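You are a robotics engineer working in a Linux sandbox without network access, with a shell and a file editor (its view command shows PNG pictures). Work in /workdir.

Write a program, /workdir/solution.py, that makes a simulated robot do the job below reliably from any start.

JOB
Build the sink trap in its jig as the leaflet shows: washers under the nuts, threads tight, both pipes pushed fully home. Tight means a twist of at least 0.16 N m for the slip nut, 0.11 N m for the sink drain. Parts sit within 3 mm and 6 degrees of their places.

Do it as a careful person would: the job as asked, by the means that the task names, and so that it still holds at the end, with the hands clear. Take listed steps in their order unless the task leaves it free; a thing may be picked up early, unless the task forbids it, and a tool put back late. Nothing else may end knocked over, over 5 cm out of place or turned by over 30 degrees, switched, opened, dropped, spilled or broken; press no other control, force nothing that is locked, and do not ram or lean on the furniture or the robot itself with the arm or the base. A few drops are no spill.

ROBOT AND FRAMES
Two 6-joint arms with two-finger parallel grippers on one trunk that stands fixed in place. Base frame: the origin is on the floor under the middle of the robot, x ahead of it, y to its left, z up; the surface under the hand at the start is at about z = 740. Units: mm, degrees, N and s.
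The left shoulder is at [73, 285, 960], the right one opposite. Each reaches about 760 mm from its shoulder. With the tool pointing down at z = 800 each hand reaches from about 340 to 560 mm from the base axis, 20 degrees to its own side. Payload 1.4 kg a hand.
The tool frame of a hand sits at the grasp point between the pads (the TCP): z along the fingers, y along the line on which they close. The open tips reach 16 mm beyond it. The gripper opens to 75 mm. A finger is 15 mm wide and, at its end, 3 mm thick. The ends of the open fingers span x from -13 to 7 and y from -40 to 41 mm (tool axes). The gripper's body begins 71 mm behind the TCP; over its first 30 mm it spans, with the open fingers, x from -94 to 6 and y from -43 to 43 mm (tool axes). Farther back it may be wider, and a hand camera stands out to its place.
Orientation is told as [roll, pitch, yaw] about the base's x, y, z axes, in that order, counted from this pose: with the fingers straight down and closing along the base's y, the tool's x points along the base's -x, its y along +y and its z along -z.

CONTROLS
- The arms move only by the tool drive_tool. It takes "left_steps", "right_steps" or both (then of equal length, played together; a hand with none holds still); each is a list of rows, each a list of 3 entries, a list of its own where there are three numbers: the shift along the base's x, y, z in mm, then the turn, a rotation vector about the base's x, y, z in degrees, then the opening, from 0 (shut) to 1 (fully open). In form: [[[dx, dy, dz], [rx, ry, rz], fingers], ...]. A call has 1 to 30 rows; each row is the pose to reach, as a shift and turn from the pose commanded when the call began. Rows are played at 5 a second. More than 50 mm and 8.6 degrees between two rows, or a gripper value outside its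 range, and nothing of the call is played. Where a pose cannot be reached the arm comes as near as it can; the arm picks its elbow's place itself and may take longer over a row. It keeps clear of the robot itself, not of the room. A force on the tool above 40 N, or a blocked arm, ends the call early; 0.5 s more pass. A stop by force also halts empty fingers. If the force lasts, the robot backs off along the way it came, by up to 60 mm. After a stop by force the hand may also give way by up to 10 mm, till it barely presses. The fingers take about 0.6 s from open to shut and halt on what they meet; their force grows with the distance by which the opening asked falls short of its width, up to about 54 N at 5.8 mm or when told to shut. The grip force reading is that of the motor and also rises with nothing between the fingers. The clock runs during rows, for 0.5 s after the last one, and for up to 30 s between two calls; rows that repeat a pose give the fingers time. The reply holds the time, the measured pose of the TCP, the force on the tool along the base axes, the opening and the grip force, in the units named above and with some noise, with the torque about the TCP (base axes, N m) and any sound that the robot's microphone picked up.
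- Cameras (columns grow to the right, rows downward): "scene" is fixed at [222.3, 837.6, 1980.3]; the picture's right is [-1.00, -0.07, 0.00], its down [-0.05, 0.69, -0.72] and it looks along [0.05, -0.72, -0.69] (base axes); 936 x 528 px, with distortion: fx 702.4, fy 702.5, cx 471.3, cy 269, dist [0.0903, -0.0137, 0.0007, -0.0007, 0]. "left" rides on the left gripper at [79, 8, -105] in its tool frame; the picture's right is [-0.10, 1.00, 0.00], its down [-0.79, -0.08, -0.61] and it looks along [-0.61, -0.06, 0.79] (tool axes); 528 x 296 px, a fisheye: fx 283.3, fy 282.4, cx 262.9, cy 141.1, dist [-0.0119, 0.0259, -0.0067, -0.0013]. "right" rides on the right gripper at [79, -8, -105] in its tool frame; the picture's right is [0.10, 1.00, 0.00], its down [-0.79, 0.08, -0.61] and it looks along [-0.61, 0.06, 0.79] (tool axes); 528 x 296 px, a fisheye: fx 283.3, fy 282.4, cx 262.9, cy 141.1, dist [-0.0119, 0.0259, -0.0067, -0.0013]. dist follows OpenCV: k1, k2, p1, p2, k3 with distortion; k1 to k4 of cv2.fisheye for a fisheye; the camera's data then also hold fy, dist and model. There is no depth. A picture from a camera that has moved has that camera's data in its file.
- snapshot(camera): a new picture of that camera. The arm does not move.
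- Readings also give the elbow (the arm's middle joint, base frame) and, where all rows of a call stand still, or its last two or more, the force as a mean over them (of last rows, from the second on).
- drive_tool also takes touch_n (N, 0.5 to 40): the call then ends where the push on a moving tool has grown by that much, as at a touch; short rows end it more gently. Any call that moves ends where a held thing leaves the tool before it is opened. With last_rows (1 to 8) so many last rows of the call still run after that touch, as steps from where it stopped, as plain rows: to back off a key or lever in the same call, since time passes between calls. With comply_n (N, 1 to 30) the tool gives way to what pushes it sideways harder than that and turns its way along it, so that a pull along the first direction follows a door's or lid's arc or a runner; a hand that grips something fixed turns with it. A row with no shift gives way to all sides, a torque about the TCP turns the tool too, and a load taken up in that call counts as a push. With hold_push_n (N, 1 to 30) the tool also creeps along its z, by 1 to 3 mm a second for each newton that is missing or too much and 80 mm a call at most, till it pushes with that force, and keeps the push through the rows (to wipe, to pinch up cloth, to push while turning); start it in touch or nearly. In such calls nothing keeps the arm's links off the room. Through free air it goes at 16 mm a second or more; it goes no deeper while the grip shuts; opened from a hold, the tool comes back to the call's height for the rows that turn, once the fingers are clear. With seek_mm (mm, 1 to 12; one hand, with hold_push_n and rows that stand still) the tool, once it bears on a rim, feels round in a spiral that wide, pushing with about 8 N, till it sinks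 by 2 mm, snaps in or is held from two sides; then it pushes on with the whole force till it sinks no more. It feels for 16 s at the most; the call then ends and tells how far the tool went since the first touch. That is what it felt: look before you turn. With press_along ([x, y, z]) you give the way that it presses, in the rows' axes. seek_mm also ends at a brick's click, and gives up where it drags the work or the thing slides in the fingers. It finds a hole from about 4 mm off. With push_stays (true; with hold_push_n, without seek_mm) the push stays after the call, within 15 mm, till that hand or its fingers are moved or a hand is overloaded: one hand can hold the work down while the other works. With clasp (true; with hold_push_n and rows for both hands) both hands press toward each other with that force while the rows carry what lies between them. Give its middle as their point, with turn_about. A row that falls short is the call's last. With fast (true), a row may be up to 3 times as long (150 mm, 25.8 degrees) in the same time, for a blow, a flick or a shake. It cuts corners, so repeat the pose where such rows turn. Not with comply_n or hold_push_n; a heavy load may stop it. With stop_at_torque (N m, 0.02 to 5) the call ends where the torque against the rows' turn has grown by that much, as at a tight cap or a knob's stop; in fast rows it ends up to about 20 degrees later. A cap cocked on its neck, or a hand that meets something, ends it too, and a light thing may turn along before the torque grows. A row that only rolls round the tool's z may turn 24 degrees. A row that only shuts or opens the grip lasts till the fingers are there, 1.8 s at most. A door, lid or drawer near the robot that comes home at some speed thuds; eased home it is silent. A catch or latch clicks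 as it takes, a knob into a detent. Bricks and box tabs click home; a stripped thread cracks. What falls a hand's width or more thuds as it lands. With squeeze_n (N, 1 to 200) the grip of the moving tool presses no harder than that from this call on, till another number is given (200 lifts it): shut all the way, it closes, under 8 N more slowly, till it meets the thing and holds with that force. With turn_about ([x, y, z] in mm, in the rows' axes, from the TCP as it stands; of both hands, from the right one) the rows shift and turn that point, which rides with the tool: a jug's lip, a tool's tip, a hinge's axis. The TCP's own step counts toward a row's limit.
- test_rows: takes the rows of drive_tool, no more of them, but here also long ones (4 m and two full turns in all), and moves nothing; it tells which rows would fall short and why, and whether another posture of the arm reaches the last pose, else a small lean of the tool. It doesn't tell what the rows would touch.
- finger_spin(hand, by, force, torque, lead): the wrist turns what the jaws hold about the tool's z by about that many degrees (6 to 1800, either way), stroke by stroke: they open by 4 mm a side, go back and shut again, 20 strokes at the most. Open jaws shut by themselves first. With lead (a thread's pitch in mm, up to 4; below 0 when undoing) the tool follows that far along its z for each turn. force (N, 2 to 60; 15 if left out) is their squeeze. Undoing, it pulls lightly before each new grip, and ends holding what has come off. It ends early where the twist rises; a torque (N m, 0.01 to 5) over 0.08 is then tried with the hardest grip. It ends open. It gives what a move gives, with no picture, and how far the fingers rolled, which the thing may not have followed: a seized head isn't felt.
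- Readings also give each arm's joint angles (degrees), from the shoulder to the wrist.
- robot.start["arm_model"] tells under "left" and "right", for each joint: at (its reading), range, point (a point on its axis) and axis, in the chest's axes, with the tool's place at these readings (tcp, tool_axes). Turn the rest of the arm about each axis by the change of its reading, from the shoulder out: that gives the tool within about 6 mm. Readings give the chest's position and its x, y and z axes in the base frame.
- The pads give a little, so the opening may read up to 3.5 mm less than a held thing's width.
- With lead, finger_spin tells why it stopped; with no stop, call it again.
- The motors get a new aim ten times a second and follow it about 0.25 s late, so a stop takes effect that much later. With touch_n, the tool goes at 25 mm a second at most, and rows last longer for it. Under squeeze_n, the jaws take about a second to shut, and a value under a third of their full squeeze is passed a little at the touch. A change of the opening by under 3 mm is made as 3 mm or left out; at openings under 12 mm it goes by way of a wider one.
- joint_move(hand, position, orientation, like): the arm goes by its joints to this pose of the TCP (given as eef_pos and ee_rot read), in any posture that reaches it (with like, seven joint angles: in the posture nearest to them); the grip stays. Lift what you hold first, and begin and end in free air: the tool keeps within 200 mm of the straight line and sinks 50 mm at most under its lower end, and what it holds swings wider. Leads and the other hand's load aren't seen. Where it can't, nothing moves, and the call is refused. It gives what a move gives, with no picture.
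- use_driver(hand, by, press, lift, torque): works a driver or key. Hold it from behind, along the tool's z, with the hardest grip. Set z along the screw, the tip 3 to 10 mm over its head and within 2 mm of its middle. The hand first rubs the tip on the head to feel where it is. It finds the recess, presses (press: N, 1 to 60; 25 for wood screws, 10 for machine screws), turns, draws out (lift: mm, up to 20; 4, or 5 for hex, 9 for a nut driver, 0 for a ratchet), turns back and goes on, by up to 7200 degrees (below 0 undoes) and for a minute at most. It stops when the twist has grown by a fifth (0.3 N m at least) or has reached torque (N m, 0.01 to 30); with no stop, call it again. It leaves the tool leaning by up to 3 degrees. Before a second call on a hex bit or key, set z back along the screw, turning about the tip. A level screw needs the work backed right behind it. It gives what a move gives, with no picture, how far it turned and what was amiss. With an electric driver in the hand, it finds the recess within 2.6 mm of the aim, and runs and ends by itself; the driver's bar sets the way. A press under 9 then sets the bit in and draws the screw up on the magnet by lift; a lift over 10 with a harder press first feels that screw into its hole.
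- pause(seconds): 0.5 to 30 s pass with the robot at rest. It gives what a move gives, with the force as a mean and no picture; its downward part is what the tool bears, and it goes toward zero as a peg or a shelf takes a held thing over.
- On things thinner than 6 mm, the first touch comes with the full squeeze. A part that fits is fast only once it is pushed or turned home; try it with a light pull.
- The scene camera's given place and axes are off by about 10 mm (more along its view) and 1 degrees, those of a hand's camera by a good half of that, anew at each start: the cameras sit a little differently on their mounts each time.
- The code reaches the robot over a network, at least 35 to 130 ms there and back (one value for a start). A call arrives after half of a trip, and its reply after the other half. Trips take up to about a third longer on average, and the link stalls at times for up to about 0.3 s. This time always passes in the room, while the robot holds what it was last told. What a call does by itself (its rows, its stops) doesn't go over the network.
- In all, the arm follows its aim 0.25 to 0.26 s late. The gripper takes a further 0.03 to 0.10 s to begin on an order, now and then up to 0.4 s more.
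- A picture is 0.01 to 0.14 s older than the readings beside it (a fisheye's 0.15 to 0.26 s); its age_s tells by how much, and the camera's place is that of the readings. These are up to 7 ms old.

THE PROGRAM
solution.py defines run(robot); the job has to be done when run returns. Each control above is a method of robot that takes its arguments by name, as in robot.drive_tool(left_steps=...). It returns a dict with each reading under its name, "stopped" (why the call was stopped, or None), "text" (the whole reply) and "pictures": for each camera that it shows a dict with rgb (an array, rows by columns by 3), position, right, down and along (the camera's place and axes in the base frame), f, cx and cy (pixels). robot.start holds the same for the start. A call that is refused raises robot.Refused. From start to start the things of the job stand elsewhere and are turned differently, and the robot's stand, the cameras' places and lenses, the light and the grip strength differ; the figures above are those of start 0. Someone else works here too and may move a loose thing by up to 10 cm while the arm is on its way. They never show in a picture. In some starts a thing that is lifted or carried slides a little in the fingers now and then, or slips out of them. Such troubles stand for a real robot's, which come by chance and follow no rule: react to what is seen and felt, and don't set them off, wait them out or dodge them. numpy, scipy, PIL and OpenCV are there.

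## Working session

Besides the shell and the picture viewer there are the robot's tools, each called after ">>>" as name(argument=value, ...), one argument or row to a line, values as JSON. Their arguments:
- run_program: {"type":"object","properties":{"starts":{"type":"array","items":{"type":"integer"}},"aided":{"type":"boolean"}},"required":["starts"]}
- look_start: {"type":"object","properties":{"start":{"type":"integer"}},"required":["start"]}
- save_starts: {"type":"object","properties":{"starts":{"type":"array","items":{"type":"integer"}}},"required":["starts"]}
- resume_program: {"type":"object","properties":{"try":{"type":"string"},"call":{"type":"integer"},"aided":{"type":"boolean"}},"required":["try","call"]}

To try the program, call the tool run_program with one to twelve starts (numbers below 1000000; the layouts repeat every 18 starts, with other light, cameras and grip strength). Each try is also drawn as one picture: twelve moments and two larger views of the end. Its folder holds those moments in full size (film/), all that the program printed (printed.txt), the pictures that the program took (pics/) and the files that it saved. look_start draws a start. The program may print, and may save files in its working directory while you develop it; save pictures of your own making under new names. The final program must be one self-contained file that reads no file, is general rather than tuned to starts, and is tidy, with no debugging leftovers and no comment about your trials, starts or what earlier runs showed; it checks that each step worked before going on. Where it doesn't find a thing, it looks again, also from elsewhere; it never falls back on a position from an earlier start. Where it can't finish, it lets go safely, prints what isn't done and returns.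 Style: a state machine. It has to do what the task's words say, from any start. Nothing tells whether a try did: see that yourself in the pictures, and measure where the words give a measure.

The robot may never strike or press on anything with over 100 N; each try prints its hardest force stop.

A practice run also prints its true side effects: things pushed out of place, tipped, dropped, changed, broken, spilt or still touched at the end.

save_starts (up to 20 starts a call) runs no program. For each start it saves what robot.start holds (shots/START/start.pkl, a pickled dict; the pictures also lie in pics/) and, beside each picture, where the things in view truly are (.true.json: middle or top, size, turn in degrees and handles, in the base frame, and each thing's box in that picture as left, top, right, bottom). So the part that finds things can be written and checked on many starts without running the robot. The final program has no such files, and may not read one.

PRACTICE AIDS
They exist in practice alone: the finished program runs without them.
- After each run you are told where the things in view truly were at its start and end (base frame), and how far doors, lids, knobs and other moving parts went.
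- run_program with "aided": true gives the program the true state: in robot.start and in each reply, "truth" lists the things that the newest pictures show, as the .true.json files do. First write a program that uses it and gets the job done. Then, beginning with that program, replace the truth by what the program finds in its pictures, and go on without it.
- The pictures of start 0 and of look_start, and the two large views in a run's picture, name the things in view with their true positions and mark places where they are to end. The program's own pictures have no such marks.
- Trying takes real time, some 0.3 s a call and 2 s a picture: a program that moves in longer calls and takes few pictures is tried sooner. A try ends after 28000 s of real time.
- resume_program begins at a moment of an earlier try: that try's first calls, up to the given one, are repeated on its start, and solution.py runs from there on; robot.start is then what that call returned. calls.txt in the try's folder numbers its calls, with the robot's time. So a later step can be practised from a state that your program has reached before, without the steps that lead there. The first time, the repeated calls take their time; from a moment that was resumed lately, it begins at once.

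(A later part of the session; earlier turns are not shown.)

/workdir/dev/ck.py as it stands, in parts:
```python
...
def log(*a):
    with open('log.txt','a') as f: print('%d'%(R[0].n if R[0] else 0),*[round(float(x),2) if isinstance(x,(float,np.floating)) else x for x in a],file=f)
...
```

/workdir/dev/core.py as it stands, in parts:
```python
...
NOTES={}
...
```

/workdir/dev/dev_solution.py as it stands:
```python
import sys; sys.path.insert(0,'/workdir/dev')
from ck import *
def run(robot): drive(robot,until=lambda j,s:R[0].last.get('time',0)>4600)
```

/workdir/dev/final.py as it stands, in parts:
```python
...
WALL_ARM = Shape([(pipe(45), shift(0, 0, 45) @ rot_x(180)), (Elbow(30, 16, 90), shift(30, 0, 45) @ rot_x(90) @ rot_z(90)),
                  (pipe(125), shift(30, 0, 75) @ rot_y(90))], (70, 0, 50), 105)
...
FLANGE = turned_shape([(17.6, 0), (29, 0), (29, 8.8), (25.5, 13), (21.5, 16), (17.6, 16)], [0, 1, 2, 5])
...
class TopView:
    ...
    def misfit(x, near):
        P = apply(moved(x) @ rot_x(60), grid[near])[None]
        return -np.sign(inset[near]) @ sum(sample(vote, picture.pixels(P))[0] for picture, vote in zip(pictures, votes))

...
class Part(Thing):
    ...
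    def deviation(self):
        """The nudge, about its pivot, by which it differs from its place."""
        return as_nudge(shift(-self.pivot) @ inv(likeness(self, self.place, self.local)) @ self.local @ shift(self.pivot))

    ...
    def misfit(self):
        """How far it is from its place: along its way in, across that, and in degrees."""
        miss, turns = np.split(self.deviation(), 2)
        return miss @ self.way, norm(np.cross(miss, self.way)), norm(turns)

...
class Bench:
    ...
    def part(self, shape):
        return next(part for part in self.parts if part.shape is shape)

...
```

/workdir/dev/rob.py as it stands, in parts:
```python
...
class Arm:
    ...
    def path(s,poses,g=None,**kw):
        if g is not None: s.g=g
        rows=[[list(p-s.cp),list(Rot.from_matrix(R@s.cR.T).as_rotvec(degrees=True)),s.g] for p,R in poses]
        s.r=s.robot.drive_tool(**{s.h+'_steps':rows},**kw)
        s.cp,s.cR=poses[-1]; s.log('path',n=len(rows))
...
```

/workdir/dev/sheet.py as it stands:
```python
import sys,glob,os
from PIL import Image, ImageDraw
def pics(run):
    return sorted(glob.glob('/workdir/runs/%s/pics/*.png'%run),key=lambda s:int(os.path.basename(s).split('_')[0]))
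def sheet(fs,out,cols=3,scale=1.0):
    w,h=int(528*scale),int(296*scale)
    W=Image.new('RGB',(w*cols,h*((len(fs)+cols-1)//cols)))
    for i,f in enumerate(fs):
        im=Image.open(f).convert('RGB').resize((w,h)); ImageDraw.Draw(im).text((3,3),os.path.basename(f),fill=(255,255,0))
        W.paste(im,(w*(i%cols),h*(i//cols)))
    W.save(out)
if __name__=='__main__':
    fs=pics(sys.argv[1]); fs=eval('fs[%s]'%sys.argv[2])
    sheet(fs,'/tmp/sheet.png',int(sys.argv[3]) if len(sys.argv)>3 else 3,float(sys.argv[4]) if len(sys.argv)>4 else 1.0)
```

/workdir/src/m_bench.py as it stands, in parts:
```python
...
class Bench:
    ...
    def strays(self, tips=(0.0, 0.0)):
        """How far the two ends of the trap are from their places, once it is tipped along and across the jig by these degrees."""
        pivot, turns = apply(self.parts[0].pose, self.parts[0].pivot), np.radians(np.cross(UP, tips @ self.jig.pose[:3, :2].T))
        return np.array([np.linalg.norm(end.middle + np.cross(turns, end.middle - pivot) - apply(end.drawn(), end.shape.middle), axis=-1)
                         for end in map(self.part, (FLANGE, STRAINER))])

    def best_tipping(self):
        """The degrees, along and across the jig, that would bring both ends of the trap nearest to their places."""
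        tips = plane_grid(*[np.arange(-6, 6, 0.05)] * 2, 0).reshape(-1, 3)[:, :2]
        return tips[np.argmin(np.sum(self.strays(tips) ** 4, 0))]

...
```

```bash
cd /workdir/dev; grep -n "def checkpoint" -A8 ck.py | cut -c1-220; cat >> ck.py <<'EOF'
_checkpoint=checkpoint
def checkpoint(job,name):
    v=job.bench.views; job.bench.views=collections.deque(maxlen=8)
    try: _checkpoint(job,name)
    finally: job.bench.views=v
def n_inspected(b,how):
    t=b.best_tipping(); log('INSPECTED',how,len(b.views),'strays',b.strays(),'tips',t,'->',b.strays(t),'flange %.1f'%b.part(FLANGE).misfit()[0],'swing %.1f'%b.part(WALL_ARM).deviation()[5],'bend',b.parts[0].deviation())
NOTES.update(inspected=n_inspected)
EOF
timeout 300 python t_mock.py 9 2>&1 | tail -4; grep INSPECTED log.txt; python build.py; rm -rf ../bak/src_080; cp -r ../src ../bak/src_080; cp final.py ../bak/final_080.py; cp dev_solution.py ../solution.py; df -h /workdir | tail -1
```

```text
49:def checkpoint(job,state):
50-    keep=job.bench.pictures; job.bench.pictures=keep if state=='take_stock' else []
51-    save((job,state),R[0],'ck_%d_%s.pkl'%(R[0].n,state)); job.bench.pictures=keep
52-def begin(robot,ck=None):
53-    """ck: (try, call)"""
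54-    if ck is None or 'time' not in robot.start or robot.start['time']==0:
55-        R[0]=Proxy(robot); job=Job(R[0]); return job,job.survey
56-    R[0]=Proxy(robot,ck[1]); f=sorted(glob.glob('/workdir/runs/%s*/ck_%d_*.pkl'%ck),key=os.path.getmtime)[-1 if len(ck)<3 else ck[2]]
57-    job,state=restore(f,R[0]); refresh(job,robot); return job,getattr(job,state,None)
The trap is built.
9 sim 1159 cpu 55 609
[2.75 1.5 ] -> [-0.3  1.5]
[-0.45  1.5 ] -> [-0.45 -0.2 ]
608 INSPECTED one by one 4 strays [0. 0.] tips [-0. -0.] -> [0. 0.] flange 0.0 swing 0.0 bend [0. 0. 0. 0. 0. 0.]
608 INSPECTED at once 4 strays [0. 0.] tips [-0. -0.] -> [0. 0.] flange 0.0 swing 0.0 bend [0. 0. 0. 0. 0. 0.]
unused local edges step
unused local edges eye
unused local distance P
unused local surface step
unused local edges eye
3632 lines; longest 140 ; over 140: 0
/dev/vda        252G   34G   48G  41% /
```

>>> run_program(
  starts=[222,223,224,225,226,227],
)

```text
start 222: the program ran to its end; ended at 2398 s after 1314 calls; force stops 0; side effects: none; picture: runs/080_start222/film.png
truly, at the start (base frame, mm): trap bend middle [535.0, 215.0, 760.0], turned -101.0 degrees; slip washer middle [456.0, -204.0, 767.0], turned -84.0 degrees; slip washer middle [463.0, -273.0, 767.0], turned -84.0 degrees; wall flange middle [687.0, 375.0, 748.0], turned 91.0 degrees; tailpiece gasket middle [470.0, -343.0, 767.0], turned -84.0 degrees; drain strainer middle [428.0, -112.0, 757.0], turned -35.0 degrees; slip nut middle [403.0, 147.0, 750.0], turned 138.0 degrees; slip nut middle [692.0, 245.0, 750.0], turned -176.0 degrees; chrome tailpiece middle [647.0, -283.0, 756.0], turned 30.0 degrees; wall arm middle [608.0, -491.0, 756.0], turned -21.0 degrees; sink drain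 middle [536.0, 346.0, 759.0], turned -26.0 degrees; peg board middle [498.0, -275.0, 757.0], turned -84.0 degrees
truly, at the end (base frame, mm): trap bend middle [510.0, -26.0, 817.0], turned -90.0 degrees; wall flange middle [510.0, -186.0, 908.0], turned -157.0 degrees; drain strainer middle [508.0, 15.0, 970.0], turned -21.0 degrees; slip nut middle [509.0, -65.0, 861.0], turned -62.0 degrees; slip nut middle [509.0, 15.0, 881.0], turned -16.0 degrees; chrome tailpiece middle [509.0, 15.0, 897.0], turned -115.0 degrees; wall arm middle [510.0, -135.0, 880.0], turned -89.0 degrees; sink drain middle [508.0, 15.0, 947.0], turned -76.0 degrees; peg board middle [498.0, -275.0, 757.0], turned -84.0 degrees
The trap bend is in place.
The slip washer is in place.
The slip washer is in place.
The slip nut is in place.
The slip washer is in place.
The slip nut is in place.
The tailpiece is in place.
The wall arm is in place.
The wall flange is in place.
The gasket is in place.
The sink drain is in place.
The strainer is in place.
The ends of the trap are 2.1 mm from their places at most.
The trap is built.

start 223: the program ran to its end; ended at 3153 s after 1694 calls; force stops 0; side effects: none; picture: runs/080_start223/film.png
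truly, at the start (base frame, mm): trap bend middle [442.0, 244.0, 760.0], turned -107.0 degrees; slip washer middle [464.0, -101.0, 767.0], turned -91.0 degrees; slip washer middle [463.0, -171.0, 767.0], turned -91.0 degrees; wall flange middle [434.0, 539.0, 748.0], turned 73.0 degrees; tailpiece gasket middle [462.0, -241.0, 767.0], turned -91.0 degrees; drain strainer middle [585.0, -36.0, 762.0], turned 41.0 degrees; slip nut middle [418.0, 102.0, 750.0], turned 33.0 degrees; slip nut middle [612.0, 270.0, 750.0], turned 45.0 degrees; chrome tailpiece middle [658.0, -102.0, 756.0], turned 16.0 degrees; wall arm middle [552.0, -378.0, 756.0], turned -7.0 degrees; sink drain middle [703.0, 486.0, 759.0], turned 118.0 degrees; peg board middle [498.0, -177.0, 757.0], turned -91.0 degrees
truly, at the end (base frame, mm): trap bend middle [510.0, 75.0, 817.0], turned -90.0 degrees; wall flange middle [509.0, -84.0, 909.0], turned 0.0 degrees; drain strainer middle [510.0, 116.0, 970.0], turned 39.0 degrees; slip nut middle [509.0, 35.0, 861.0], turned -113.0 degrees; slip nut middle [509.0, 115.0, 881.0], turned -154.0 degrees; chrome tailpiece middle [509.0, 115.0, 896.0], turned -152.0 degrees; wall arm middle [509.0, -35.0, 880.0], turned -90.0 degrees; sink drain middle [509.0, 115.0, 947.0], turned 60.0 degrees; peg board middle [498.0, -177.0, 757.0], turned -91.0 degrees
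Trouble: the strainer has tipped.
The trap bend is in place.
Trouble: the slip washer did not sit right.
Trouble: the slip washer did not sit right.
The slip washer is in place.
The slip washer is in place.
The slip nut is in place.
The slip washer is in place.
The slip nut is in place.
The tailpiece is in place.
The wall arm is in place.
The wall flange is in place.
The gasket is in place.
The sink drain is in place.
The strainer is in place.
The ends of the trap are 1.4 mm from their places at most.
The trap is built.

start 224: the program ran to its end; ended at 3021 s after 1595 calls; force stops 0; side effects: none; picture: runs/080_start224/film.png
truly, at the start (base frame, mm): trap bend middle [551.0, 113.0, 760.0], turned -89.0 degrees; slip washer middle [383.0, -226.0, 767.0], turned -62.0 degrees; slip washer middle [416.0, -287.0, 767.0], turned -62.0 degrees; wall flange middle [676.0, 403.0, 748.0], turned 130.0 degrees; tailpiece gasket middle [449.0, -349.0, 767.0], turned -62.0 degrees; drain strainer middle [490.0, -220.0, 771.0], turned 7.0 degrees; slip nut middle [307.0, 158.0, 750.0], turned 122.0 degrees; slip nut middle [519.0, 295.0, 750.0], turned -47.0 degrees; chrome tailpiece middle [394.0, -447.0, 756.0], turned 101.0 degrees; wall arm middle [724.0, -448.0, 756.0], turned -30.0 degrees; sink drain middle [706.0, 239.0, 759.0], turned -55.0 degrees; peg board middle [449.0, -275.0, 757.0], turned -62.0 degrees
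truly, at the end (base frame, mm): trap bend middle [560.0, -75.0, 817.0], turned -90.0 degrees; wall flange middle [561.0, -235.0, 908.0], turned 179.0 degrees; drain strainer middle [560.0, -34.0, 970.0], turned 26.0 degrees; slip nut middle [560.0, -35.0, 881.0], turned -81.0 degrees; slip nut middle [560.0, -115.0, 861.0], turned 23.0 degrees; chrome tailpiece middle [560.0, -35.0, 896.0], turned -175.0 degrees; wall arm middle [561.0, -185.0, 880.0], turned -90.0 degrees; sink drain middle [560.0, -35.0, 947.0], turned -95.0 degrees; peg board middle [449.0, -275.0, 757.0], turned -62.0 degrees
The trap bend is in place.
The slip washer is in place.
The slip washer is in place.
The slip nut is in place.
The slip washer is in place.
Trouble: the slip nut is not where it should be.
The slip nut is in place.
The tailpiece is in place.
The wall arm is in place.
The wall flange is in place.
The gasket is in place.
The sink drain is in place.
The strainer is in place.
The ends of the trap are 1.1 mm from their places at most.
The trap is built.

start 225: the program ran to its end; ended at 4610 s after 2326 calls; force stops 0; side effects: none; picture: runs/080_start225/film.png
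truly, at the start (base frame, mm): trap bend middle [459.0, -20.0, 760.0], turned -92.0 degrees; slip washer middle [467.0, -390.0, 767.0], turned -99.0 degrees; slip washer middle [457.0, -460.0, 767.0], turned -99.0 degrees; wall flange middle [482.0, 249.0, 748.0], turned 103.0 degrees; tailpiece gasket middle [446.0, -529.0, 767.0], turned -99.0 degrees; drain strainer middle [427.0, -301.0, 757.0], turned 78.0 degrees; slip nut middle [663.0, 40.0, 750.0], turned 142.0 degrees; slip nut middle [582.0, 127.0, 750.0], turned 66.0 degrees; chrome tailpiece middle [452.0, -199.0, 768.0], turned -3.0 degrees; wall arm middle [477.0, -684.0, 756.0], turned -15.0 degrees; sink drain middle [750.0, 72.0, 759.0], turned -91.0 degrees; peg board middle [491.0, -470.0, 757.0], turned -99.0 degrees
truly, at the end (base frame, mm): trap bend middle [510.0, -225.0, 817.0], turned -90.0 degrees; wall flange middle [511.0, -386.0, 907.0], turned 2.0 degrees; drain strainer middle [509.0, -187.0, 971.0], turned 86.0 degrees; slip nut middle [510.0, -186.0, 881.0], turned -126.0 degrees; slip nut middle [510.0, -266.0, 861.0], turned 134.0 degrees; chrome tailpiece middle [510.0, -186.0, 897.0], turned -170.0 degrees; wall arm middle [511.0, -335.0, 879.0], turned -89.0 degrees; sink drain middle [509.0, -186.0, 947.0], turned -171.0 degrees; trap leaflet middle [778.0, -250.0, 873.0], turned -84.0 degrees; peg board middle [491.0, -470.0, 757.0], turned -99.0 degrees
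Trouble: the fingers did not get round the sink drain.
Trouble: the fingers did not get round the sink drain.
Trouble: the fingers did not get round the sink drain.
Trouble: the fingers did not get round the sink drain.
Trouble: the fingers did not close on the sink drain.
The trap bend is in place.
The slip washer is in place.
The slip washer is in place.
The slip nut is in place.
The slip washer is in place.
The slip nut is in place.
Trouble: the tailpiece is not where it should be.
The tailpiece is in place.
Trouble: the wall arm is not where it should be.
The wall arm is in place.
The wall flange is in place.
The gasket is in place.
The sink drain is in place.
The strainer is in place.

start 226: the program ran to its end; ended at 3008 s after 1829 calls; force stops 0; side effects: none; picture: runs/080_start226/film.png
truly, at the start (base frame, mm): trap bend middle [386.0, -90.0, 760.0], turned -87.0 degrees; slip washer middle [483.0, -412.0, 767.0], turned -88.0 degrees; slip washer middle [486.0, -481.0, 767.0], turned -88.0 degrees; wall flange middle [413.0, 211.0, 748.0], turned -86.0 degrees; tailpiece gasket middle [489.0, -551.0, 767.0], turned -88.0 degrees; drain strainer middle [396.0, -471.0, 757.0], turned 127.0 degrees; slip nut middle [513.0, 128.0, 750.0], turned -29.0 degrees; slip nut middle [588.0, 303.0, 750.0], turned 65.0 degrees; chrome tailpiece middle [656.0, -520.0, 756.0], turned 147.0 degrees; wall arm middle [465.0, -682.0, 756.0], turned -17.0 degrees; sink drain middle [673.0, -34.0, 759.0], turned -33.0 degrees; peg board middle [521.0, -485.0, 757.0], turned -88.0 degrees
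truly, at the end (base frame, mm): trap bend middle [510.0, -225.0, 817.0], turned -90.0 degrees; slip washer middle [284.0, -55.0, 745.0], turned 22.0 degrees; slip washer middle [486.0, -481.0, 767.0], turned -88.0 degrees; wall flange middle [413.0, 211.0, 748.0], turned -86.0 degrees; tailpiece gasket middle [489.0, -551.0, 767.0], turned -88.0 degrees; drain strainer middle [396.0, -471.0, 757.0], turned 127.0 degrees; slip nut middle [588.0, 303.0, 750.0], turned 65.0 degrees; chrome tailpiece middle [336.0, -562.0, 756.0], turned -136.0 degrees; wall arm middle [465.0, -682.0, 756.0], turned -17.0 degrees; sink drain middle [673.0, -34.0, 759.0], turned -33.0 degrees; peg board middle [521.0, -485.0, 757.0], turned -88.0 degrees
The trap bend is in place.
Trouble: the right arm was stopped on its way.
Trouble: the slip washer does not go in.
Trouble: the slip washer is not where it should be.
Trouble: the right arm cannot reach that far.
Trouble: the slip washer does not go in.
Trouble: the slip washer was held awkwardly.
Trouble: the hand was stopped while putting down the slip washer.
Trouble: the left arm cannot reach that far.
Trouble: the left arm cannot reach that far.
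Gave up: the left arm cannot reach that far.
Not done: slip washer, slip washer, slip nut, slip nut, tailpiece, wall arm, wall flange, gasket, sink drain, strainer.

start 227: the program ran to its end; ended at 2738 s after 1472 calls; force stops 0; side effects: none; picture: runs/080_start227/film.png
truly, at the start (base frame, mm): trap bend middle [531.0, 85.0, 760.0], turned -101.0 degrees; slip washer middle [371.0, -303.0, 767.0], turned -91.0 degrees; slip washer middle [369.0, -373.0, 767.0], turned -91.0 degrees; wall flange middle [409.0, 251.0, 748.0], turned -153.0 degrees; tailpiece gasket middle [368.0, -443.0, 767.0], turned -91.0 degrees; drain strainer middle [448.0, -424.0, 771.0], turned -55.0 degrees; slip nut middle [347.0, 16.0, 750.0], turned -165.0 degrees; slip nut middle [710.0, 82.0, 750.0], turned 173.0 degrees; chrome tailpiece middle [482.0, -127.0, 768.0], turned -39.0 degrees; wall arm middle [504.0, -594.0, 756.0], turned 13.0 degrees; sink drain middle [541.0, 382.0, 759.0], turned 150.0 degrees; peg board middle [404.0, -379.0, 757.0], turned -91.0 degrees
truly, at the end (base frame, mm): trap bend middle [510.0, -126.0, 817.0], turned -90.0 degrees; wall flange middle [510.0, -285.0, 908.0], turned 0.0 degrees; drain strainer middle [510.0, -86.0, 970.0], turned -22.0 degrees; slip nut middle [510.0, -166.0, 861.0], turned -4.0 degrees; slip nut middle [510.0, -86.0, 881.0], turned -36.0 degrees; chrome tailpiece middle [511.0, -86.0, 897.0], turned 101.0 degrees; wall arm middle [510.0, -235.0, 880.0], turned -90.0 degrees; sink drain middle [511.0, -86.0, 947.0], turned 65.0 degrees; peg board middle [404.0, -379.0, 757.0], turned -91.0 degrees
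The trap bend is in place.
The slip washer is in place.
The slip washer is in place.
The slip nut is in place.
The slip washer is in place.
The slip nut is in place.
The tailpiece is in place.
The wall arm is in place.
The wall flange is in place.
The gasket is in place.
The sink drain is in place.
The strainer is in place.
The ends of the trap are 1.5 mm from their places at most.
The trap is built.
```

```bash
cd /workdir/runs; for s in 222 223 224 225 227; do echo == $s; grep -E "INSPECTED at| lean |slid|TROUBLE.*(bend|flange|trap)|HALT|CRASH" 080_start$s/log.txt | sed 's/INSPECTED at once//; s/np.float64//g' | cut -c1-190; done
```

```text
== 222
889 STATE slide_on wall flange t=1624 cpu=230
1238  6 strays [13.85 11.85] tips [ 4.2 -0. ] -> [2.45 0.63] flange 3.2 swing 1.2 bend [ 0.64 -0.14 -0.35  0.45 -4.13 -0.62]
1254 slid -3.66 -3.66
1273  6 strays [11.39 11.82] tips [3.75 0.1 ] -> [1.09 1.04] flange -0.3 swing 1.1 bend [ 0.67 -0.33 -0.3   0.51 -3.93 -0.5 ]
1281 lean [3.75 0.1 ] {(0, -1): 0.4, (0, 1): 0.05, (1, -1): 0.25, (1, 1): 0.2}
1313  6 strays [2.12 1.92] tips [-0.35  0.3 ] -> [1.55 1.56] flange -0.3 swing 1.3 bend [ 0.54 -0.34 -0.42  0.75  0.09 -0.19]
== 223
1192 STATE slide_on wall flange t=2187 cpu=305
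1258 slid -2.5 -2.29
1286 slid 2.1 2.93
1615  6 strays [7.63 6.94] tips [-2.  -1.7] -> [1.04 0.66] flange 0.7 swing 0.3 bend [ 0.02  0.09 -0.37 -1.4   1.85 -0.09]
1622 lean [-2.  -1.7] {(0, -1): 0.4, (0, 1): 0.05, (1, -1): 0.25, (1, 1): 0.2}
1650  6 strays [3.75 5.34] tips [ 0.8 -1.5] -> [1.43 0.7 ] flange 0.9 swing 0.2 bend [-0.17  0.26 -0.18 -1.17 -0.84 -0.23]
1660 lean [ 0.8 -1.5] {(0, -1): (0.12000000000000849), (0, 1): 0.05, (1, -1): 0.25, (1, 1): 0.2}
1692  7 strays [1.39 0.9 ] tips [0.1  0.35] -> [0.96 0.68] flange 0.8 swing 0.0 bend [ 0.36 -0.42 -0.17  0.36 -0.14 -0.04]
== 224
1151 STATE slide_on wall flange t=2167 cpu=252
1487  6 strays [13.74 12.9 ] tips [4.1  1.55] -> [1.53 0.66] flange 2.4 swing 0.8 bend [ 0.69 -0.54 -0.41  1.77 -4.14 -0.2 ]
1503 slid -2.89 -2.73
1521  6 strays [12.02 12.48] tips [3.75 1.65] -> [0.69 0.58] flange 0.1 swing 0.5 bend [ 0.67 -0.34 -0.54  1.64 -3.97 -0.16]
1529 lean [3.75 1.65] {(0, -1): 0.4, (0, 1): 0.05, (1, -1): 0.25, (1, 1): 0.2}
1559  6 strays [2.63 5.29] tips [0.05 1.75] -> [0.58 0.43] flange 0.2 swing 0.5 bend [ 0.45 -0.52 -0.3   1.58 -0.2   0.02]
1566 lean [0.05 1.75] {(0, -1): 0.4, (0, 1): (0.06749999999999248), (1, -1): 0.25, (1, 1): 0.2}
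1594  6 strays [1.11 0.14] tips [-0.1  -0.15] -> [0.75 0.66] flange 0.2 swing 0.4 bend [ 0.45  0.25 -0.28  0.04 -0.08 -0.03]
== 225
1833 STATE slide_on wall flange t=3708 cpu=378
2171  6 strays [13.37 11.37] tips [-3.9   1.15] -> [1.32 1.07] flange 0.0 swing 1.4 bend [-0.46 -0.43 -0.33  1.62  3.81 -0.15]
2177 lean [-3.9   1.15] {(0, -1): 0.4, (0, 1): 0.05, (1, -1): 0.25, (1, 1): 0.2}
2210  6 strays [1.31 4.94] tips [0.1  1.35] -> [1.38 1.24] flange -0.1 swing 1.2 bend [-0.24 -0.43 -0.27  1.74 -0.18 -0.04]
2219 lean [0.1  1.35] {(0, -1): (0.3650000000000076), (0, 1): 0.05, (1, -1): 0.25, (1, 1): 0.2}
2244  6 strays [2.62 1.72] tips [-0.6  -0.15] -> [1.25 1.09] flange 0.0 swing 1.1 bend [ 0.44  0.09 -0.27  0.43  0.37 -0.13]
2251 lean [-0.6  -0.15] {(0, -1): (0.3650000000000076), (0, 1): 0.05, (1, -1): 0.25, (1, 1): (0.14749999999999275)}
2275  6 strays [3.08 1.66] tips [-0.65 -0.2 ] -> [1.46 1.38] flange -0.1 swing 1.3 bend [ 0.41  0.08 -0.19  0.54  0.47 -0.06]
2282 lean [-0.65 -0.2 ] {(0, -1): (0.5925000000000142), (0, 1): 0.05, (1, -1): 0.25, (1, 1): (0.14749999999999275)}
2309  6 strays [2.01 3.24] tips [-0.55  0.65] -> [1.16 1.08] flange 0.1 swing 1.2 bend [ 0.42 -0.46 -0.26  1.05  0.3  -0.11]
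2317 lean [-0.55  0.65] {(0, -1): (0.785000000000021), (0, 1): 0.05, (1, -1): 0.25, (1, 1): (0.14749999999999275)}
2326 HALT
== 227
979 STATE slide_on wall flange t=1847 cpu=259
1339  6 strays [13.43 11.25] tips [-3.75  1.95] -> [1.11 1.  ] flange 0.3 swing -0.2 bend [-0.44 -0.42 -0.43  1.82  3.63  0.04]
1345 lean [-3.75  1.95] {(0, -1): 0.4, (0, 1): 0.05, (1, -1): 0.25, (1, 1): 0.2}
1372  6 strays [4.11 4.19] tips [-0.5   1.55] -> [1.16 1.24] flange 0.2 swing 0.2 bend [ 0.44 -0.35 -0.4   1.59  0.31 -0.21]
1378 lean [-0.5   1.55] {(0, -1): (0.5750000000000068), (0, 1): 0.05, (1, -1): 0.25, (1, 1): 0.2}
1404  6 strays [2.51 0.96] tips [-0.5 -0. ] -> [0.96 1.02] flange 0.2 swing 0.1 bend [ 0.41  0.23 -0.37  0.17  0.36 -0.19]
1413 lean [-0.5 -0. ] {(0, -1): (0.5750000000000068), (0, 1): 0.05, (1, -1): 0.25, (1, 1): (0.19999999999999254)}
1439  6 strays [2.96 2.87] tips [-0.35  1.1 ] -> [0.81 0.77] flange 0.2 swing 0.0 bend [ 0.5  -0.57 -0.34  0.87  0.06 -0.17]
1446 lean [-0.35  1.1 ] {(0, -1): (0.6975000000000139), (0, 1): 0.05, (1, -1): 0.25, (1, 1): (0.19999999999999254)}
1471  6 strays [1.49 1.06] tips [-0.25 -0.15] -> [0.88 0.93] flange 0.3 swing -0.1 bend [ 0.53  0.29 -0.43  0.02  0.07 -0.03]
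```

```bash
cd /workdir/runs; grep -E "STATE|TROUBLE|STOCK|plan|PLAN|EXAMINED|IN THE" 080_start226/log.txt | cut -c1-200 | head -120
```

```text
0 STATE survey  t=0 cpu=1
72 STATE take_stock  t=170 cpu=22
215 STOCK board:552,-470,747/0 bend:404,-78,760/87 washe:512,-397,766/0 washe:517,-467,766/0 nut:525,145,750/0 nut:594,323,750/0 tailp:697,-507,755/90 arm:505,-675,755/90 flang:428,224,748/0 gaske:522
215 STATE foresee  t=538 cpu=81
215 IN THE WAY ['tailpiece']
215 STATE choose  t=538 cpu=87
215 STATE plan tailpiece t=538 cpu=87
215 PLAN tailpiece pick r z37 t39 j3=54 o8 | put r z37 t0 j3=84 o22
215 STATE handle tailpiece t=538 cpu=93
243 STATE plan tailpiece t=586 cpu=95
243 PLAN tailpiece put r z35 t1 j3=88 o22
243 STATE handle tailpiece t=586 cpu=95
252 STATE leave_be tailpiece t=604 cpu=97
252 STATE choose tailpiece t=604 cpu=97
252 STATE plan trap bend t=604 cpu=97
252 PLAN trap bend pick l z117 t12 j3=81 o22 | pass>r z97 | place r z97 t30 j3=86 o22
252 STATE handle trap bend t=604 cpu=99
268 STATE plan trap bend t=632 cpu=102
268 PLAN trap bend pass>r z97 | place r z97 t30 j3=86 o22
268 STATE handle trap bend t=632 cpu=103
288 STATE plan trap bend t=671 cpu=107
288 PLAN trap bend place r z99 t30 j3=87 o22
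288 STATE bring trap bend t=671 cpu=107
294 STATE cradle trap bend t=684 cpu=109
321 STATE examine trap bend t=714 cpu=112
326 EXAMINED trap bend -0.7 1.2 3.0 bend [ 4.2 -0.3  0.8 -0.1 -3.  -0.4] unseen
326 STATE choose trap bend t=724 cpu=114
326 STATE plan slip washer t=724 cpu=114
326 PLAN slip washer pick r z15 t30 j3=104 o22 | place r z15 t28 j3=81 o22
326 STATE handle slip washer t=724 cpu=114
347 STATE plan slip washer t=754 cpu=118
347 PLAN slip washer place r z16 t31 j3=86 o22
347 STATE bring slip washer t=754 cpu=118
348 TROUBLE the right arm was stopped on its way
348 STATE recover slip washer t=759 cpu=119
349 STATE plan slip washer t=760 cpu=119
349 STATE search slip washer t=760 cpu=119
435 STOCK board:552,-470,747/0 washe:566,-331,752/25 washe:517,-467,766/0 nut:525,145,750/0 nut:594,323,750/0 tailp:358,-566,756/89 arm:505,-675,755/90 flang:428,224,748/0 gaske:522,-537,766/0 drain:6
435 STATE plan slip washer t=952 cpu=131
435 PLAN slip washer pick r z15 t20 j3=80 o8 | place r z15 t38 j3=86 o22
435 STATE handle slip washer t=952 cpu=131
457 STATE plan slip washer t=982 cpu=136
457 PLAN slip washer place r z15 t39 j3=85 o22
457 STATE bring slip washer t=982 cpu=136
461 STATE drop_in slip washer t=995 cpu=137
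711 TROUBLE the slip washer does not go in
711 STATE recover slip washer t=1273 cpu=221
715 STATE plan slip washer t=1279 cpu=222
715 PLAN slip washer put r z11 t27 j3=132 o22
715 STATE handle slip washer t=1279 cpu=222
722 STATE leave_be slip washer t=1294 cpu=223
722 STATE choose slip washer t=1294 cpu=223
722 STATE plan slip washer t=1294 cpu=223
722 PLAN slip washer pick r z15 t30 j3=135 o22 | place r z15 t27 j3=79 o22
722 STATE handle slip washer t=1294 cpu=223
726 TROUBLE the slip washer is not where it should be
726 STATE recover slip washer t=1301 cpu=223
728 STATE plan slip washer t=1304 cpu=223
728 STATE search slip washer t=1304 cpu=223
833 STOCK board:552,-470,747/0 washe:305,-109,744/0 washe:517,-467,766/0 nut:525,145,750/0 nut:594,323,750/0 tailp:358,-566,756/89 arm:505,-675,755/90 flang:428,224,748/0 gaske:522,-537,766/0 drain:69
833 STATE plan slip washer t=1538 cpu=233
833 PLAN slip washer pick r z15 t30 j3=135 o22 | place r z15 t27 j3=79 o22
833 STATE handle slip washer t=1538 cpu=233
853 STATE plan slip washer t=1569 cpu=236
853 PLAN slip washer place r z13 t28 j3=79 o22
853 STATE bring slip washer t=1569 cpu=236
857 STATE drop_in slip washer t=1578 cpu=237
982 TROUBLE the right arm cannot reach that far
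982 STATE recover slip washer t=1709 cpu=256
985 STATE plan slip washer t=1712 cpu=256
985 PLAN slip washer pass>l z0 | pass>r z15 | place r z15 t33 j3=88 o22
985 STATE handle slip washer t=1712 cpu=257
1009 STATE plan slip washer t=1756 cpu=259
1009 PLAN slip washer pass>r z15 | place r z15 t33 j3=88 o22
1009 STATE handle slip washer t=1756 cpu=259
1035 STATE plan slip washer t=1799 cpu=262
1035 PLAN slip washer place r z15 t34 j3=89 o22
1035 STATE bring slip washer t=1799 cpu=262
1039 STATE drop_in slip washer t=1806 cpu=264
1441 TROUBLE the slip washer does not go in
1441 STATE recover slip washer t=2278 cpu=332
1445 STATE plan slip washer t=2285 cpu=333
1445 PLAN slip washer None
1445 STATE make_room slip washer t=2285 cpu=333
1451 TROUBLE the slip washer was held awkwardly
1451 STATE recover slip washer t=2301 cpu=334
1453 STATE plan slip washer t=2305 cpu=334
1453 STATE search slip washer t=2305 cpu=334
1555 STOCK board:552,-470,747/0 washe:258,146,744/0 washe:517,-467,766/0 nut:525,145,750/0 nut:594,323,750/0 tailp:358,-566,756/89 arm:505,-675,755/90 flang:428,224,748/0 gaske:522,-537,766/0 drain:69
1555 STATE plan slip washer t=2526 cpu=343
1555 PLAN slip washer pick l z13 t0 j3=127 o22 | put l z14 t0 j3=107 o22
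1555 STATE handle slip washer t=2526 cpu=343
1573 STATE plan slip washer t=2553 cpu=346
1573 PLAN slip washer put l z9 t3 j3=110 o22
1573 STATE handle slip washer t=2553 cpu=346
1577 TROUBLE the hand was stopped while putting down the slip washer
1577 STATE recover slip washer t=2565 cpu=347
1579 STATE plan slip washer t=2568 cpu=347
1579 STATE search slip washer t=2568 cpu=347
1681 STOCK board:552,-470,747/0 washe:275,53,744/0 washe:517,-467,766/0 nut:525,145,750/0 nut:594,323,750/0 tailp:358,-566,756/89 arm:505,-675,755/90 flang:428,224,748/0 gaske:522,-537,766/0 drain:693
1681 STATE plan slip washer t=2790 cpu=355
1681 PLAN slip washer pick l z13 t0 j3=119 o22 | put l z14 t0 j3=129 o22
1681 STATE handle slip washer t=2790 cpu=355
1698 STATE plan slip washer t=2818 cpu=357
1698 PLAN slip washer put l z10 t2 j3=81 o22
1698 STATE handle slip washer t=2818 cpu=357
1707 STATE leave_be slip washer t=2834 cpu=359
1707 STATE choose slip washer t=2834 cpu=359
1707 STATE plan slip washer t=2834 cpu=359
1707 PLAN slip washer pick l z15 t45 j3=134 o22 | place l z15 t48 j3=36 o22
1707 STATE handle slip washer t=2834 cpu=359
1724 STATE plan slip washer t=2860 cpu=360
1724 PLAN slip washer place l z15 t47 j3=35 o22
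1724 STATE bring slip washer t=2860 cpu=360
1729 STATE drop_in slip washer t=2871 cpu=361
1754 TROUBLE the left arm cannot reach that far
1754 STATE recover slip washer t=2897 cpu=364
1759 STATE plan slip washer t=2901 cpu=366
1759 PLAN slip washer put l z13 t32 j3=121 o22
1759 STATE handle slip washer t=2901 cpu=366
```

```bash
cd /workdir/runs; sed -n '/^32[0-9] /p;/^34[0-9] /p' 080_start226/log.txt | cut -c1-200 | tail -30; awk '$1>=457 && $1<=520' 080_start226/log.txt | cut -c1-190 | grep -v "tap" | head -60; ls 080_start226/g | head -3; ls 080_start226/g | wc -l
```

```text
321 #gauge r jig 0.93/349 bend 0.91/261 drift [-0.   0.  -0.  -0.1 -0.   0. ] bend [-0.  -0.   0.2 -0.1 -0.1  0.2]
321   released 0.91 [ 5.3 -1.1  0.9 -0.2 -3.3 -0.6] unseen
321 STATE examine trap bend t=714 cpu=112
324 #gauge r jig 0.96/431 bend 0.86/238 drift [ 0.  -0.  -0.  -0.2  0.2  0.1] bend [-1.3  0.4 -0.5  0.4 -0.   0.3]
324 #watched 1 [ 4.  -0.4  0.3  0.1 -3.4 -0.3]
326 #gauge r jig 0.93/396 bend 0.85/313 drift [ 0.1  0.1  0.1 -0.3  0.   0.2] bend [ 0.5  0.3  0.4 -0.2  0.3 -0.1]
326 #watched 2 [ 4.2 -0.3  0.8 -0.1 -3.  -0.4]
326 EXAMINED trap bend -0.7 1.2 3.0 bend [ 4.2 -0.3  0.8 -0.1 -3.  -0.4] unseen
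326 STATE choose trap bend t=724 cpu=114
326 STATE plan slip washer t=724 cpu=114
326 PLAN slip washer pick r z15 t30 j3=104 o22 | place r z15 t28 j3=81 o22
326 STATE handle slip washer t=724 cpu=114
344   reached 0.94 [ 1.1 -0.1 -0.1 -0.3  0.7  0.1]
345   closed 36.8 38 7.8
347 #gauge r washer 0.72/149 drift [0. 0. 0. 0. 0. 0.] washer [-0.5 -0.   0.8  0.7  1.9 -0.4]
347 STATE plan slip washer t=754 cpu=118
347 PLAN slip washer place r z16 t31 j3=86 o22
347 STATE bring slip washer t=754 cpu=118
348 STOPPED drive_tool stopped in row 10 (right hand): the held thing left the tool; the commanded pose is now the measured one
348 SOUND heard thud
348 TROUBLE the right arm was stopped on its way
348 STATE recover slip washer t=759 cpu=119
349 STATE plan slip washer t=760 cpu=119
349 STATE search slip washer t=760 cpu=119
457 #gauge r washer 0.66/133 drift [0. 0. 0. 0. 0. 0.] washer [ 1.3 -0.5 -1.7 -0.9  0.4  0.5]
457 STATE plan slip washer t=982 cpu=136
457 PLAN slip washer place r z15 t39 j3=85 o22
457 STATE bring slip washer t=982 cpu=136
461 #gauge r jig 0.60/55 bend 0.87/297 washer 0.64/143 drift [-0.1  0.  -0.1 -0.4  0.2 -0. ] washer [ 0.5  0.2 -0.6  1.7  0.6 -1.2] bend [-0.5 -0.1 -0.1 -0.7 -0.1  0. ]
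461    look depth -21.5 side 1.0 tilt 1.4 F [0. 2. 2.] roll -3.1
461 STATE drop_in slip washer t=995 cpu=137
466 #gauge r jig 0.73/95 bend 0.84/304 washer 0.64/143 drift [-0.  -0.1 -0.  -0.1 -0.   0.3] washer [ 0.2  0.  -0.3  0.  -0.2  0. ] bend [-0.4 -0.1 -0.1  0.2  0.4 -0.1]
466    look depth -12.3 side 0.8 tilt 0.6 F [2. 2. 1.] roll -2.7
475 #gauge r jig 0.80/124 bend 0.80/336 washer 0.70/141 drift [-0.   0.  -0.   0.2 -0.1 -0.1] washer [ 0.2 -0.1 -0.2  0.   0.1 -0.2] bend [-0.1 -0.3 -0.1  0.1 -0.3  0.2]
475    look depth -5.4 side 1.1 tilt 1.6 F [1. 0. 0.] roll -3.0
477 #gauge r jig 0.86/128 bend 0.77/335 washer 0.73/141 drift [ 0.   0.   0.   0.   0.  -0.2] washer [ 0.2 -0.  -0.2  0.1  0.7 -0.2] bend [-0.  -0.2 -0.1  0.1 -0.1  0.2]
477    look depth -5.3 side 0.3 tilt 1.9 F [-0. -0. -1.] roll -3.1
478    advance 0 depth -4.2 side 1.4 tilt 1.6 F [-0.  1.  0.] roll -3.1
479    advance 0 depth -4.4 side 1.6 tilt 1.4 F [-1. -0.  0.] roll -3.1
480    advance 0 depth -4.3 side 1.0 tilt 1.4 F [-2. -0. -1.] roll -3.1
481 #gauge r jig 0.84/140 bend 0.79/311 washer 0.77/140 drift [ 0.1  0.1  0.1 -0.2  0.1 -0.2] washer [ 0.4  0.  -0.9 -0.8 -0.3  0.7] bend [-0.1 -0.1  0.2  0.4 -0.2  0.2]
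481    look depth -3.9 side 0.7 tilt 1.3 F [-2. -0. -1.] roll -3.3
482    advance 0 depth -4.0 side 0.9 tilt 1.3 F [-2. -0.  0.] roll -3.3
483    advance 0 depth -3.9 side 1.0 tilt 1.3 F [-2.  1.  0.] roll -3.3
484 #gauge r jig 0.86/139 bend 0.81/315 washer 0.74/144 drift [ 0.  -0.   0.1 -0.1 -0.  -0.1] washer [ 0.  -0.  -0.1  0.4 -0.2 -0.4] bend [-0.  -0.1  0.1 -0.   0.   0. ]
484    look depth -3.9 side 0.8 tilt 1.1 F [-2.  1.  0.] roll -3.3
493 #gauge r jig 0.87/120 bend 0.80/335 washer 0.74/143 drift [ 0.1 -0.1  0.  -0.  -0.1  0. ] washer [-0.2  0.  -0.1 -0.5 -0.7 -0.2] bend [ 0.1 -0.1 -0.1 -0.1  0.1  0.1]
493    look depth -6.5 side 0.6 tilt 0.6 F [0. 1. 1.] roll -3.2
494    advance 0 depth -3.5 side 0.3 tilt 0.8 F [0. 1. 0.] roll -3.2
495    advance 0 depth -4.1 side 1.9 tilt 0.6 F [-2. -1.  1.] roll -3.2
496    advance 0 depth -4.0 side 0.9 tilt 0.6 F [0. 1. 0.] roll -3.2
497 #gauge r jig 0.85/136 bend 0.79/313 washer 0.68/146 drift [-0.  -0.   0.1  0.   0.   0. ] washer [ 0.  -0.  -0.3 -0.1 -0.8  0.1] bend [-0.1 -0.2  0.  -0.2 -0.1  0. ]
497    look depth -4.0 side 0.3 tilt 0.9 F [0. 1. 0.] roll -3.2
498    advance 0 depth -4.1 side 1.4 tilt 0.9 F [-2. -1. -0.] roll -3.2
499    advance 0 depth -3.9 side 1.2 tilt 1.1 F [-1.  1.  1.] roll -3.2
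500 #gauge r jig 0.83/131 bend 0.79/323 washer 0.59/145 drift [ 0.1 -0.   0.1 -0.1 -0.1 -0. ] washer [-0.   0.  -0.2 -0.2 -0.4  0.2] bend [ 0.  -0.2  0.  -0.   0.1  0.1]
500    look depth -4.1 side 0.6 tilt 1.4 F [-1.  1.  1.] roll -3.2
504 #gauge r jig 0.80/114 bend 0.80/335 washer 0.64/144 drift [-0.1 -0.   0.   0.   0.2  0. ] washer [-0.1  0.  -0.  -0.  -0.3  0.1] bend [-0.  -0.1 -0.  -0.  -0.2 -0. ]
504    look depth -5.7 side 1.6 tilt 2.4 F [-0. -1.  0.] roll -3.4
510 #gauge r jig 0.82/118 bend 0.81/338 washer 0.65/146 drift [-0. -0.  0. -0.  0.  0.] washer [ 0.   0.  -0.  -0.1 -0.1  0.1] bend [ 0.  -0.1 -0.   0.   0.   0. ]
510    look depth -5.6 side 0.2 tilt 2.3 F [-1. -1. -1.] roll -3.4
511    advance 0 depth -4.3 side 0.8 tilt 2.2 F [0. 0. 0.] roll -3.4
512    advance 0 depth -4.5 side 1.1 tilt 2.6 F [-3. -2. -2.] roll -3.4
513    advance 0 depth -4.5 side 1.1 tilt 2.7 F [-1. -1. -0.] roll -3.4
514 #gauge r jig 0.82/119 bend 0.80/340 washer 0.66/145 drift [-0.1  0.   0.1 -0.1 -0.   0. ] washer [-0.1 -0.  -0.2 -0.4 -0.2  0.2] bend [ 0.  -0.2 -0.1 -0.3  0.   0.1]
514    look depth -4.5 side 0.9 tilt 3.2 F [-1. -1. -0.] roll -3.3
1001.jpg
1001.pkl
1006.jpg
470
```

```bash
cd /workdir/dev; python - <<'EOF'
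from sheet import *
fs=pics('080_start226'); n=lambda f:int(os.path.basename(f).split('_')[0])
pick=[min(fs,key=lambda f:abs(n(f)-k)) for k in (324,326,347,350,461,466,475,490,520)]
sheet(pick,'/tmp/sheet.png',3,0.9)
EOF
```

```text
(no output)
```

View /tmp/sheet.png

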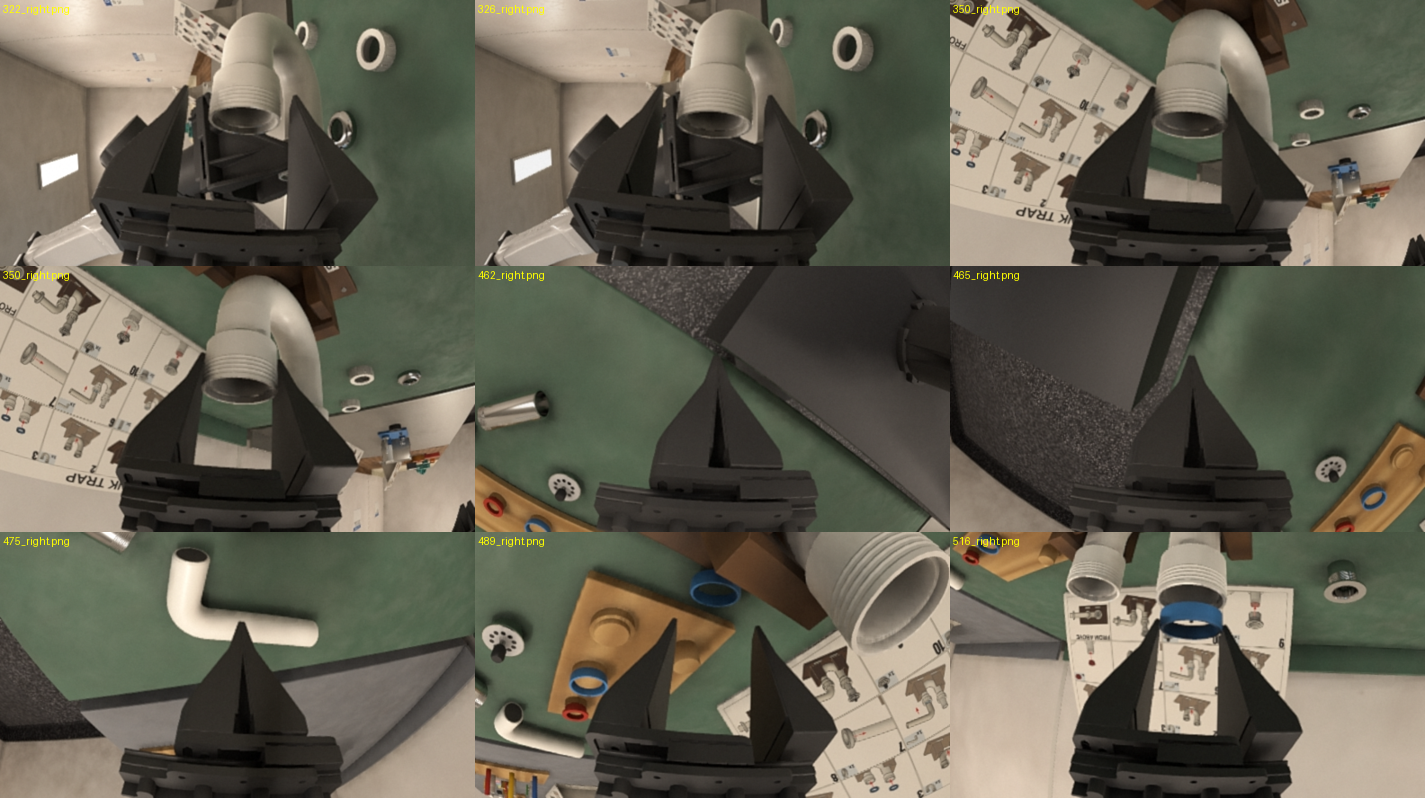

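```bash
cd /workdir/runs; grep -E "closed|SOUND|STOPPED" 080_start226/log.txt | cut -c1-120; echo; for d in 080_* 077_* 073_* 072_*; do grep -E "closed .* 38 " $d/log.txt | awk '{printf "%s ", $3}'; done; echo; awk '$1>=857 && $1<=1441 && / look depth/{printf "%s ", $4}' 080_start226/log.txt | cut -c1-900; echo; awk '$1>=1729 && / look depth/{printf "%s ", $4}' 080_start226/log.txt; grep -n "def turned_shape" -A12 ../src/g_models.py;  grep -n "class Thing" -A32 ../src/*.py | cut -d- -f3-; grep -n "def locate" -A42 ../src/i_find.py
```

```text
241   closed 30.8 32 58.0
266   closed 42.4 43 58.2
284   closed 42.4 43 57.8
345   closed 36.8 38 7.8
348 STOPPED drive_tool stopped in row 10 (right hand): the held thing left the tool; the commanded pose is now the measu
348 SOUND heard thud
454   closed 37.2 38 7.5
851   closed 36.8 38 6.6
1003   closed 37.2 38 6.2
1031   closed 36.8 38 6.2
1570   closed 36.8 38 3.8
1577 STOPPED drive_tool stopped in row 6 (left hand): the held thing left the tool; the commanded pose is now the measur
1696   closed 36.8 38 7.1
1722   closed 36.8 38 4.4
1790   closed 36.8 38 5.2

37.2 37.2 37.1 37.3 37.3 37.1 37.0 36.8 37.4 36.8 37.2 36.8 37.2 36.8 36.8 36.8 36.8 36.8 36.8 37.1 37.4 37.4 37.4 37.1 37.4 37.0 37.3 37.0 37.0 37.2 37.2 37.2 36.7 36.6 37.3 37.0 37.2 37.2 37.2 37.2 37.4 36.8 37.0 37.4 37.1 37.1 36.8 37.3 37.2 36.8 37.1 37.1 37.4 36.7 37.0 36.6 37.1 37.1 36.9 37.3 37.4 36.9 37.1 37.1 36.8 37.2 36.7 37.2 36.8 37.1 37.2 37.2 37.2 36.9 37.1 37.1 37.2 36.9 37.1 36.7 36.7 37.3 37.2 37.1 37.4 37.2 36.9 36.8 37.2 37.3 36.6 37.4 36.8 37.4 37.3 36.8 
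-13.9 -9.9 -7.4 -6.6 -6.6 -6.7 -7.5 -7.4 -7.4 -7.3 -7.3 -7.3 -7.3 -7.5 -7.5 -8.2 -5.2 -4.8 -4.1 -7.7 -17.1 -10.3 -9.3 -6.9 -7.2 -6.6 -6.6 -6.3 -6.4 -6.8 -6.5 -5.9 -5.6 -5.4 -4.2 -5.7 -5.2 -5.0 -5.5 -5.5 -5.6 -5.6 -6.5 -6.8 -6.8 -6.8 -6.5 -6.4 -6.5 -6.8 -6.7 -7.1 -24.8 -7.4 -8.1 -7.9 -8.1 -7.7 -9.0 -9.1 -9.6 -9.5 -9.2 -9.7 -9.8 -10.0 -8.8 -9.0 -8.9 -8.9 -8.8 -8.5 -8.1 -8.1 -8.1 -8.0 -8.3 -7.7 -7.8 -8.0 -7.6 -7.1 

-11.1 -7.4 -3.2 -4.8 -11.3 -6.6 -3.4 -6.0 31:def turned_shape(profile, rings, hue=None):
32-    profile = np.array(profile, float)
33-    (radius, top), bottom = profile.max(0), profile[:, 1].min()
34-    return Shape([Turned(profile, profile[rings])], (0, 0, (top + bottom) / 2), np.hypot(radius, (top - bottom) / 2) + 1, 0.6, hue)
35-
36-
37-def bend_leg(length):
38-    profile = [(14, 0), (17.5, 0), (17.5, length - 30), (21.5, length - 28), (21.5, length), (20, length),
39-               (20, length - 3), (16.2, length - 3.1), (16.2, length - 26), (14, length - 26)]
40-    return Turned(profile, profile[3:6])
41-
42-
43-def pipe(length):
../src/i_find.py:8:class Thing:
    """Something on the table. tilts are the turns about its x in which it can come to rest, the usual one first."""

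    def __init__(self, name, shape, colour=CHROME, tilts=(0,), is_round=True, pose=None):
        self.name, self.shape, self.colour, self.tilts, self.is_round, self.pose = name, shape, colour, tilts, is_round, pose

    @property
    def middle(self):
        return apply(self.pose, self.shape.middle)

    @property
    def is_soft(self):
        return self.colour in (BLUE, RED)

    def resting(self, tilt):
        """Its pose when it rests with this tilt, its middle over the origin."""
        T = rot_x(tilt) @ shift(-self.shape.middle)
        return shift(0, 0, -apply(T, self.shape.surface(1.5))[:, 2].min()) @ T

    def distance(self, P):
        return self.shape.distance(apply(inv(self.pose), P))


def evidence(picture, colour):
    """For each pixel, how much it speaks for (up to 1) or against (down to -1) a thing of this colour."""
    votes = np.array([-1, -1, -1, -1, -1, -1, 0], np.float32)
    votes[NEUTRAL] = 0 if colour == BLUE else -1
    votes[NEUTRAL if colour in (WHITE, CHROME) else colour] = 1
    if colour == WHITE:  # white bleeds into its darker surroundings
        return cv2.erode(votes[picture.kind], np.ones((3, 3), np.uint8))
    return votes[picture.kind]


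174:def locate(thing, guess, pictures, others, reach=20.0, least=0.0, chance=None):
175-    """Fit a thing, starting from a guess of its pose, in the pictures that show it best. Returns a score and its pose.
176-
177-    With a source of chance, a poor fit is followed by wider searches.
178-    """
179-    shape, middle = thing.shape, apply(guess, thing.shape.middle)
180-    others = [other for other in others if norm(other.middle - middle) < other.shape.radius + shape.radius + 90]
181-    skin = apply(guess, shape.surface(8.0))
182-    worth = {p: np.mean(p.shows(p.pixels(skin))) ** 2 * 300 / max(norm(p.pose[:3, 3] - middle), 150) for p in pictures}
183-    views = []
184-    for p in sorted(pictures, key=worth.get, reverse=True)[:5]:
185-        if worth[p] > 0.1 * max(worth.values()) > 0:
186-            match, judged, T = silhouette_match(p, thing, inv(p.pose) @ guess, in_camera(p, others), reach)
187-            views.append((judged * worth[p] + 1e-6, match, p, p.pose @ T))
188-    views = sorted(views, key=lambda view: -view[0])[:3]
189-    if not views:
190-        return 0.0, guess
191-    weights, matches, pictures, poses = zip(*[view for view in views if view[0] > 0.2 * views[0][0]])
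192-    match = np.average(matches, weights=weights)
193-    if match < least:
194-        return 0.0, guess
195-
196-    rays = [unit(apply(T, shape.middle) - p.pose[:3, 3]) for p, T in zip(pictures, poses)]
197-    across = [np.eye(3) - np.outer(ray, ray) for ray in rays]
198-    prior = np.diag([0.01, 0.01, 0.15])
199-    centre = np.linalg.solve(prior + sum(across), prior @ middle + sum(A @ p.pose[:3, 3] for A, p in zip(across, pictures)))
200-    start = shift(centre - middle) @ guess
201-    slips = [turn_vector(swing(centre - p.pose[:3, 3], ray))@p.pose[:3, :3] for p, ray in zip(pictures, rays)]
202-
203-    def pose_of(x):
204-        return about(centre, nudge(x)) @ start
205-
206-    def poses_of(x):
207-        return [turn(slip) @ inv(p.pose) @ pose_of(x) for p, slip in zip(pictures, x[6:].reshape(-1, 3))]
208-
209-    def outlines_at(x):
210-        return [Outline(p, shape, T, in_camera(p, others)) for p, T in zip(pictures, poses_of(x))]
211-
212-    def attempt(x, first_stages):
213-        for stages in (first_stages, (3, 2)):
214-            outlines = outlines_at(x)
215-            x, _ = fit(poses_of, outlines, spread, stages, x)
216-        return np.average([outline.support(T) for outline, T in zip(outlines, poses_of(x))], weights=weights), x
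```

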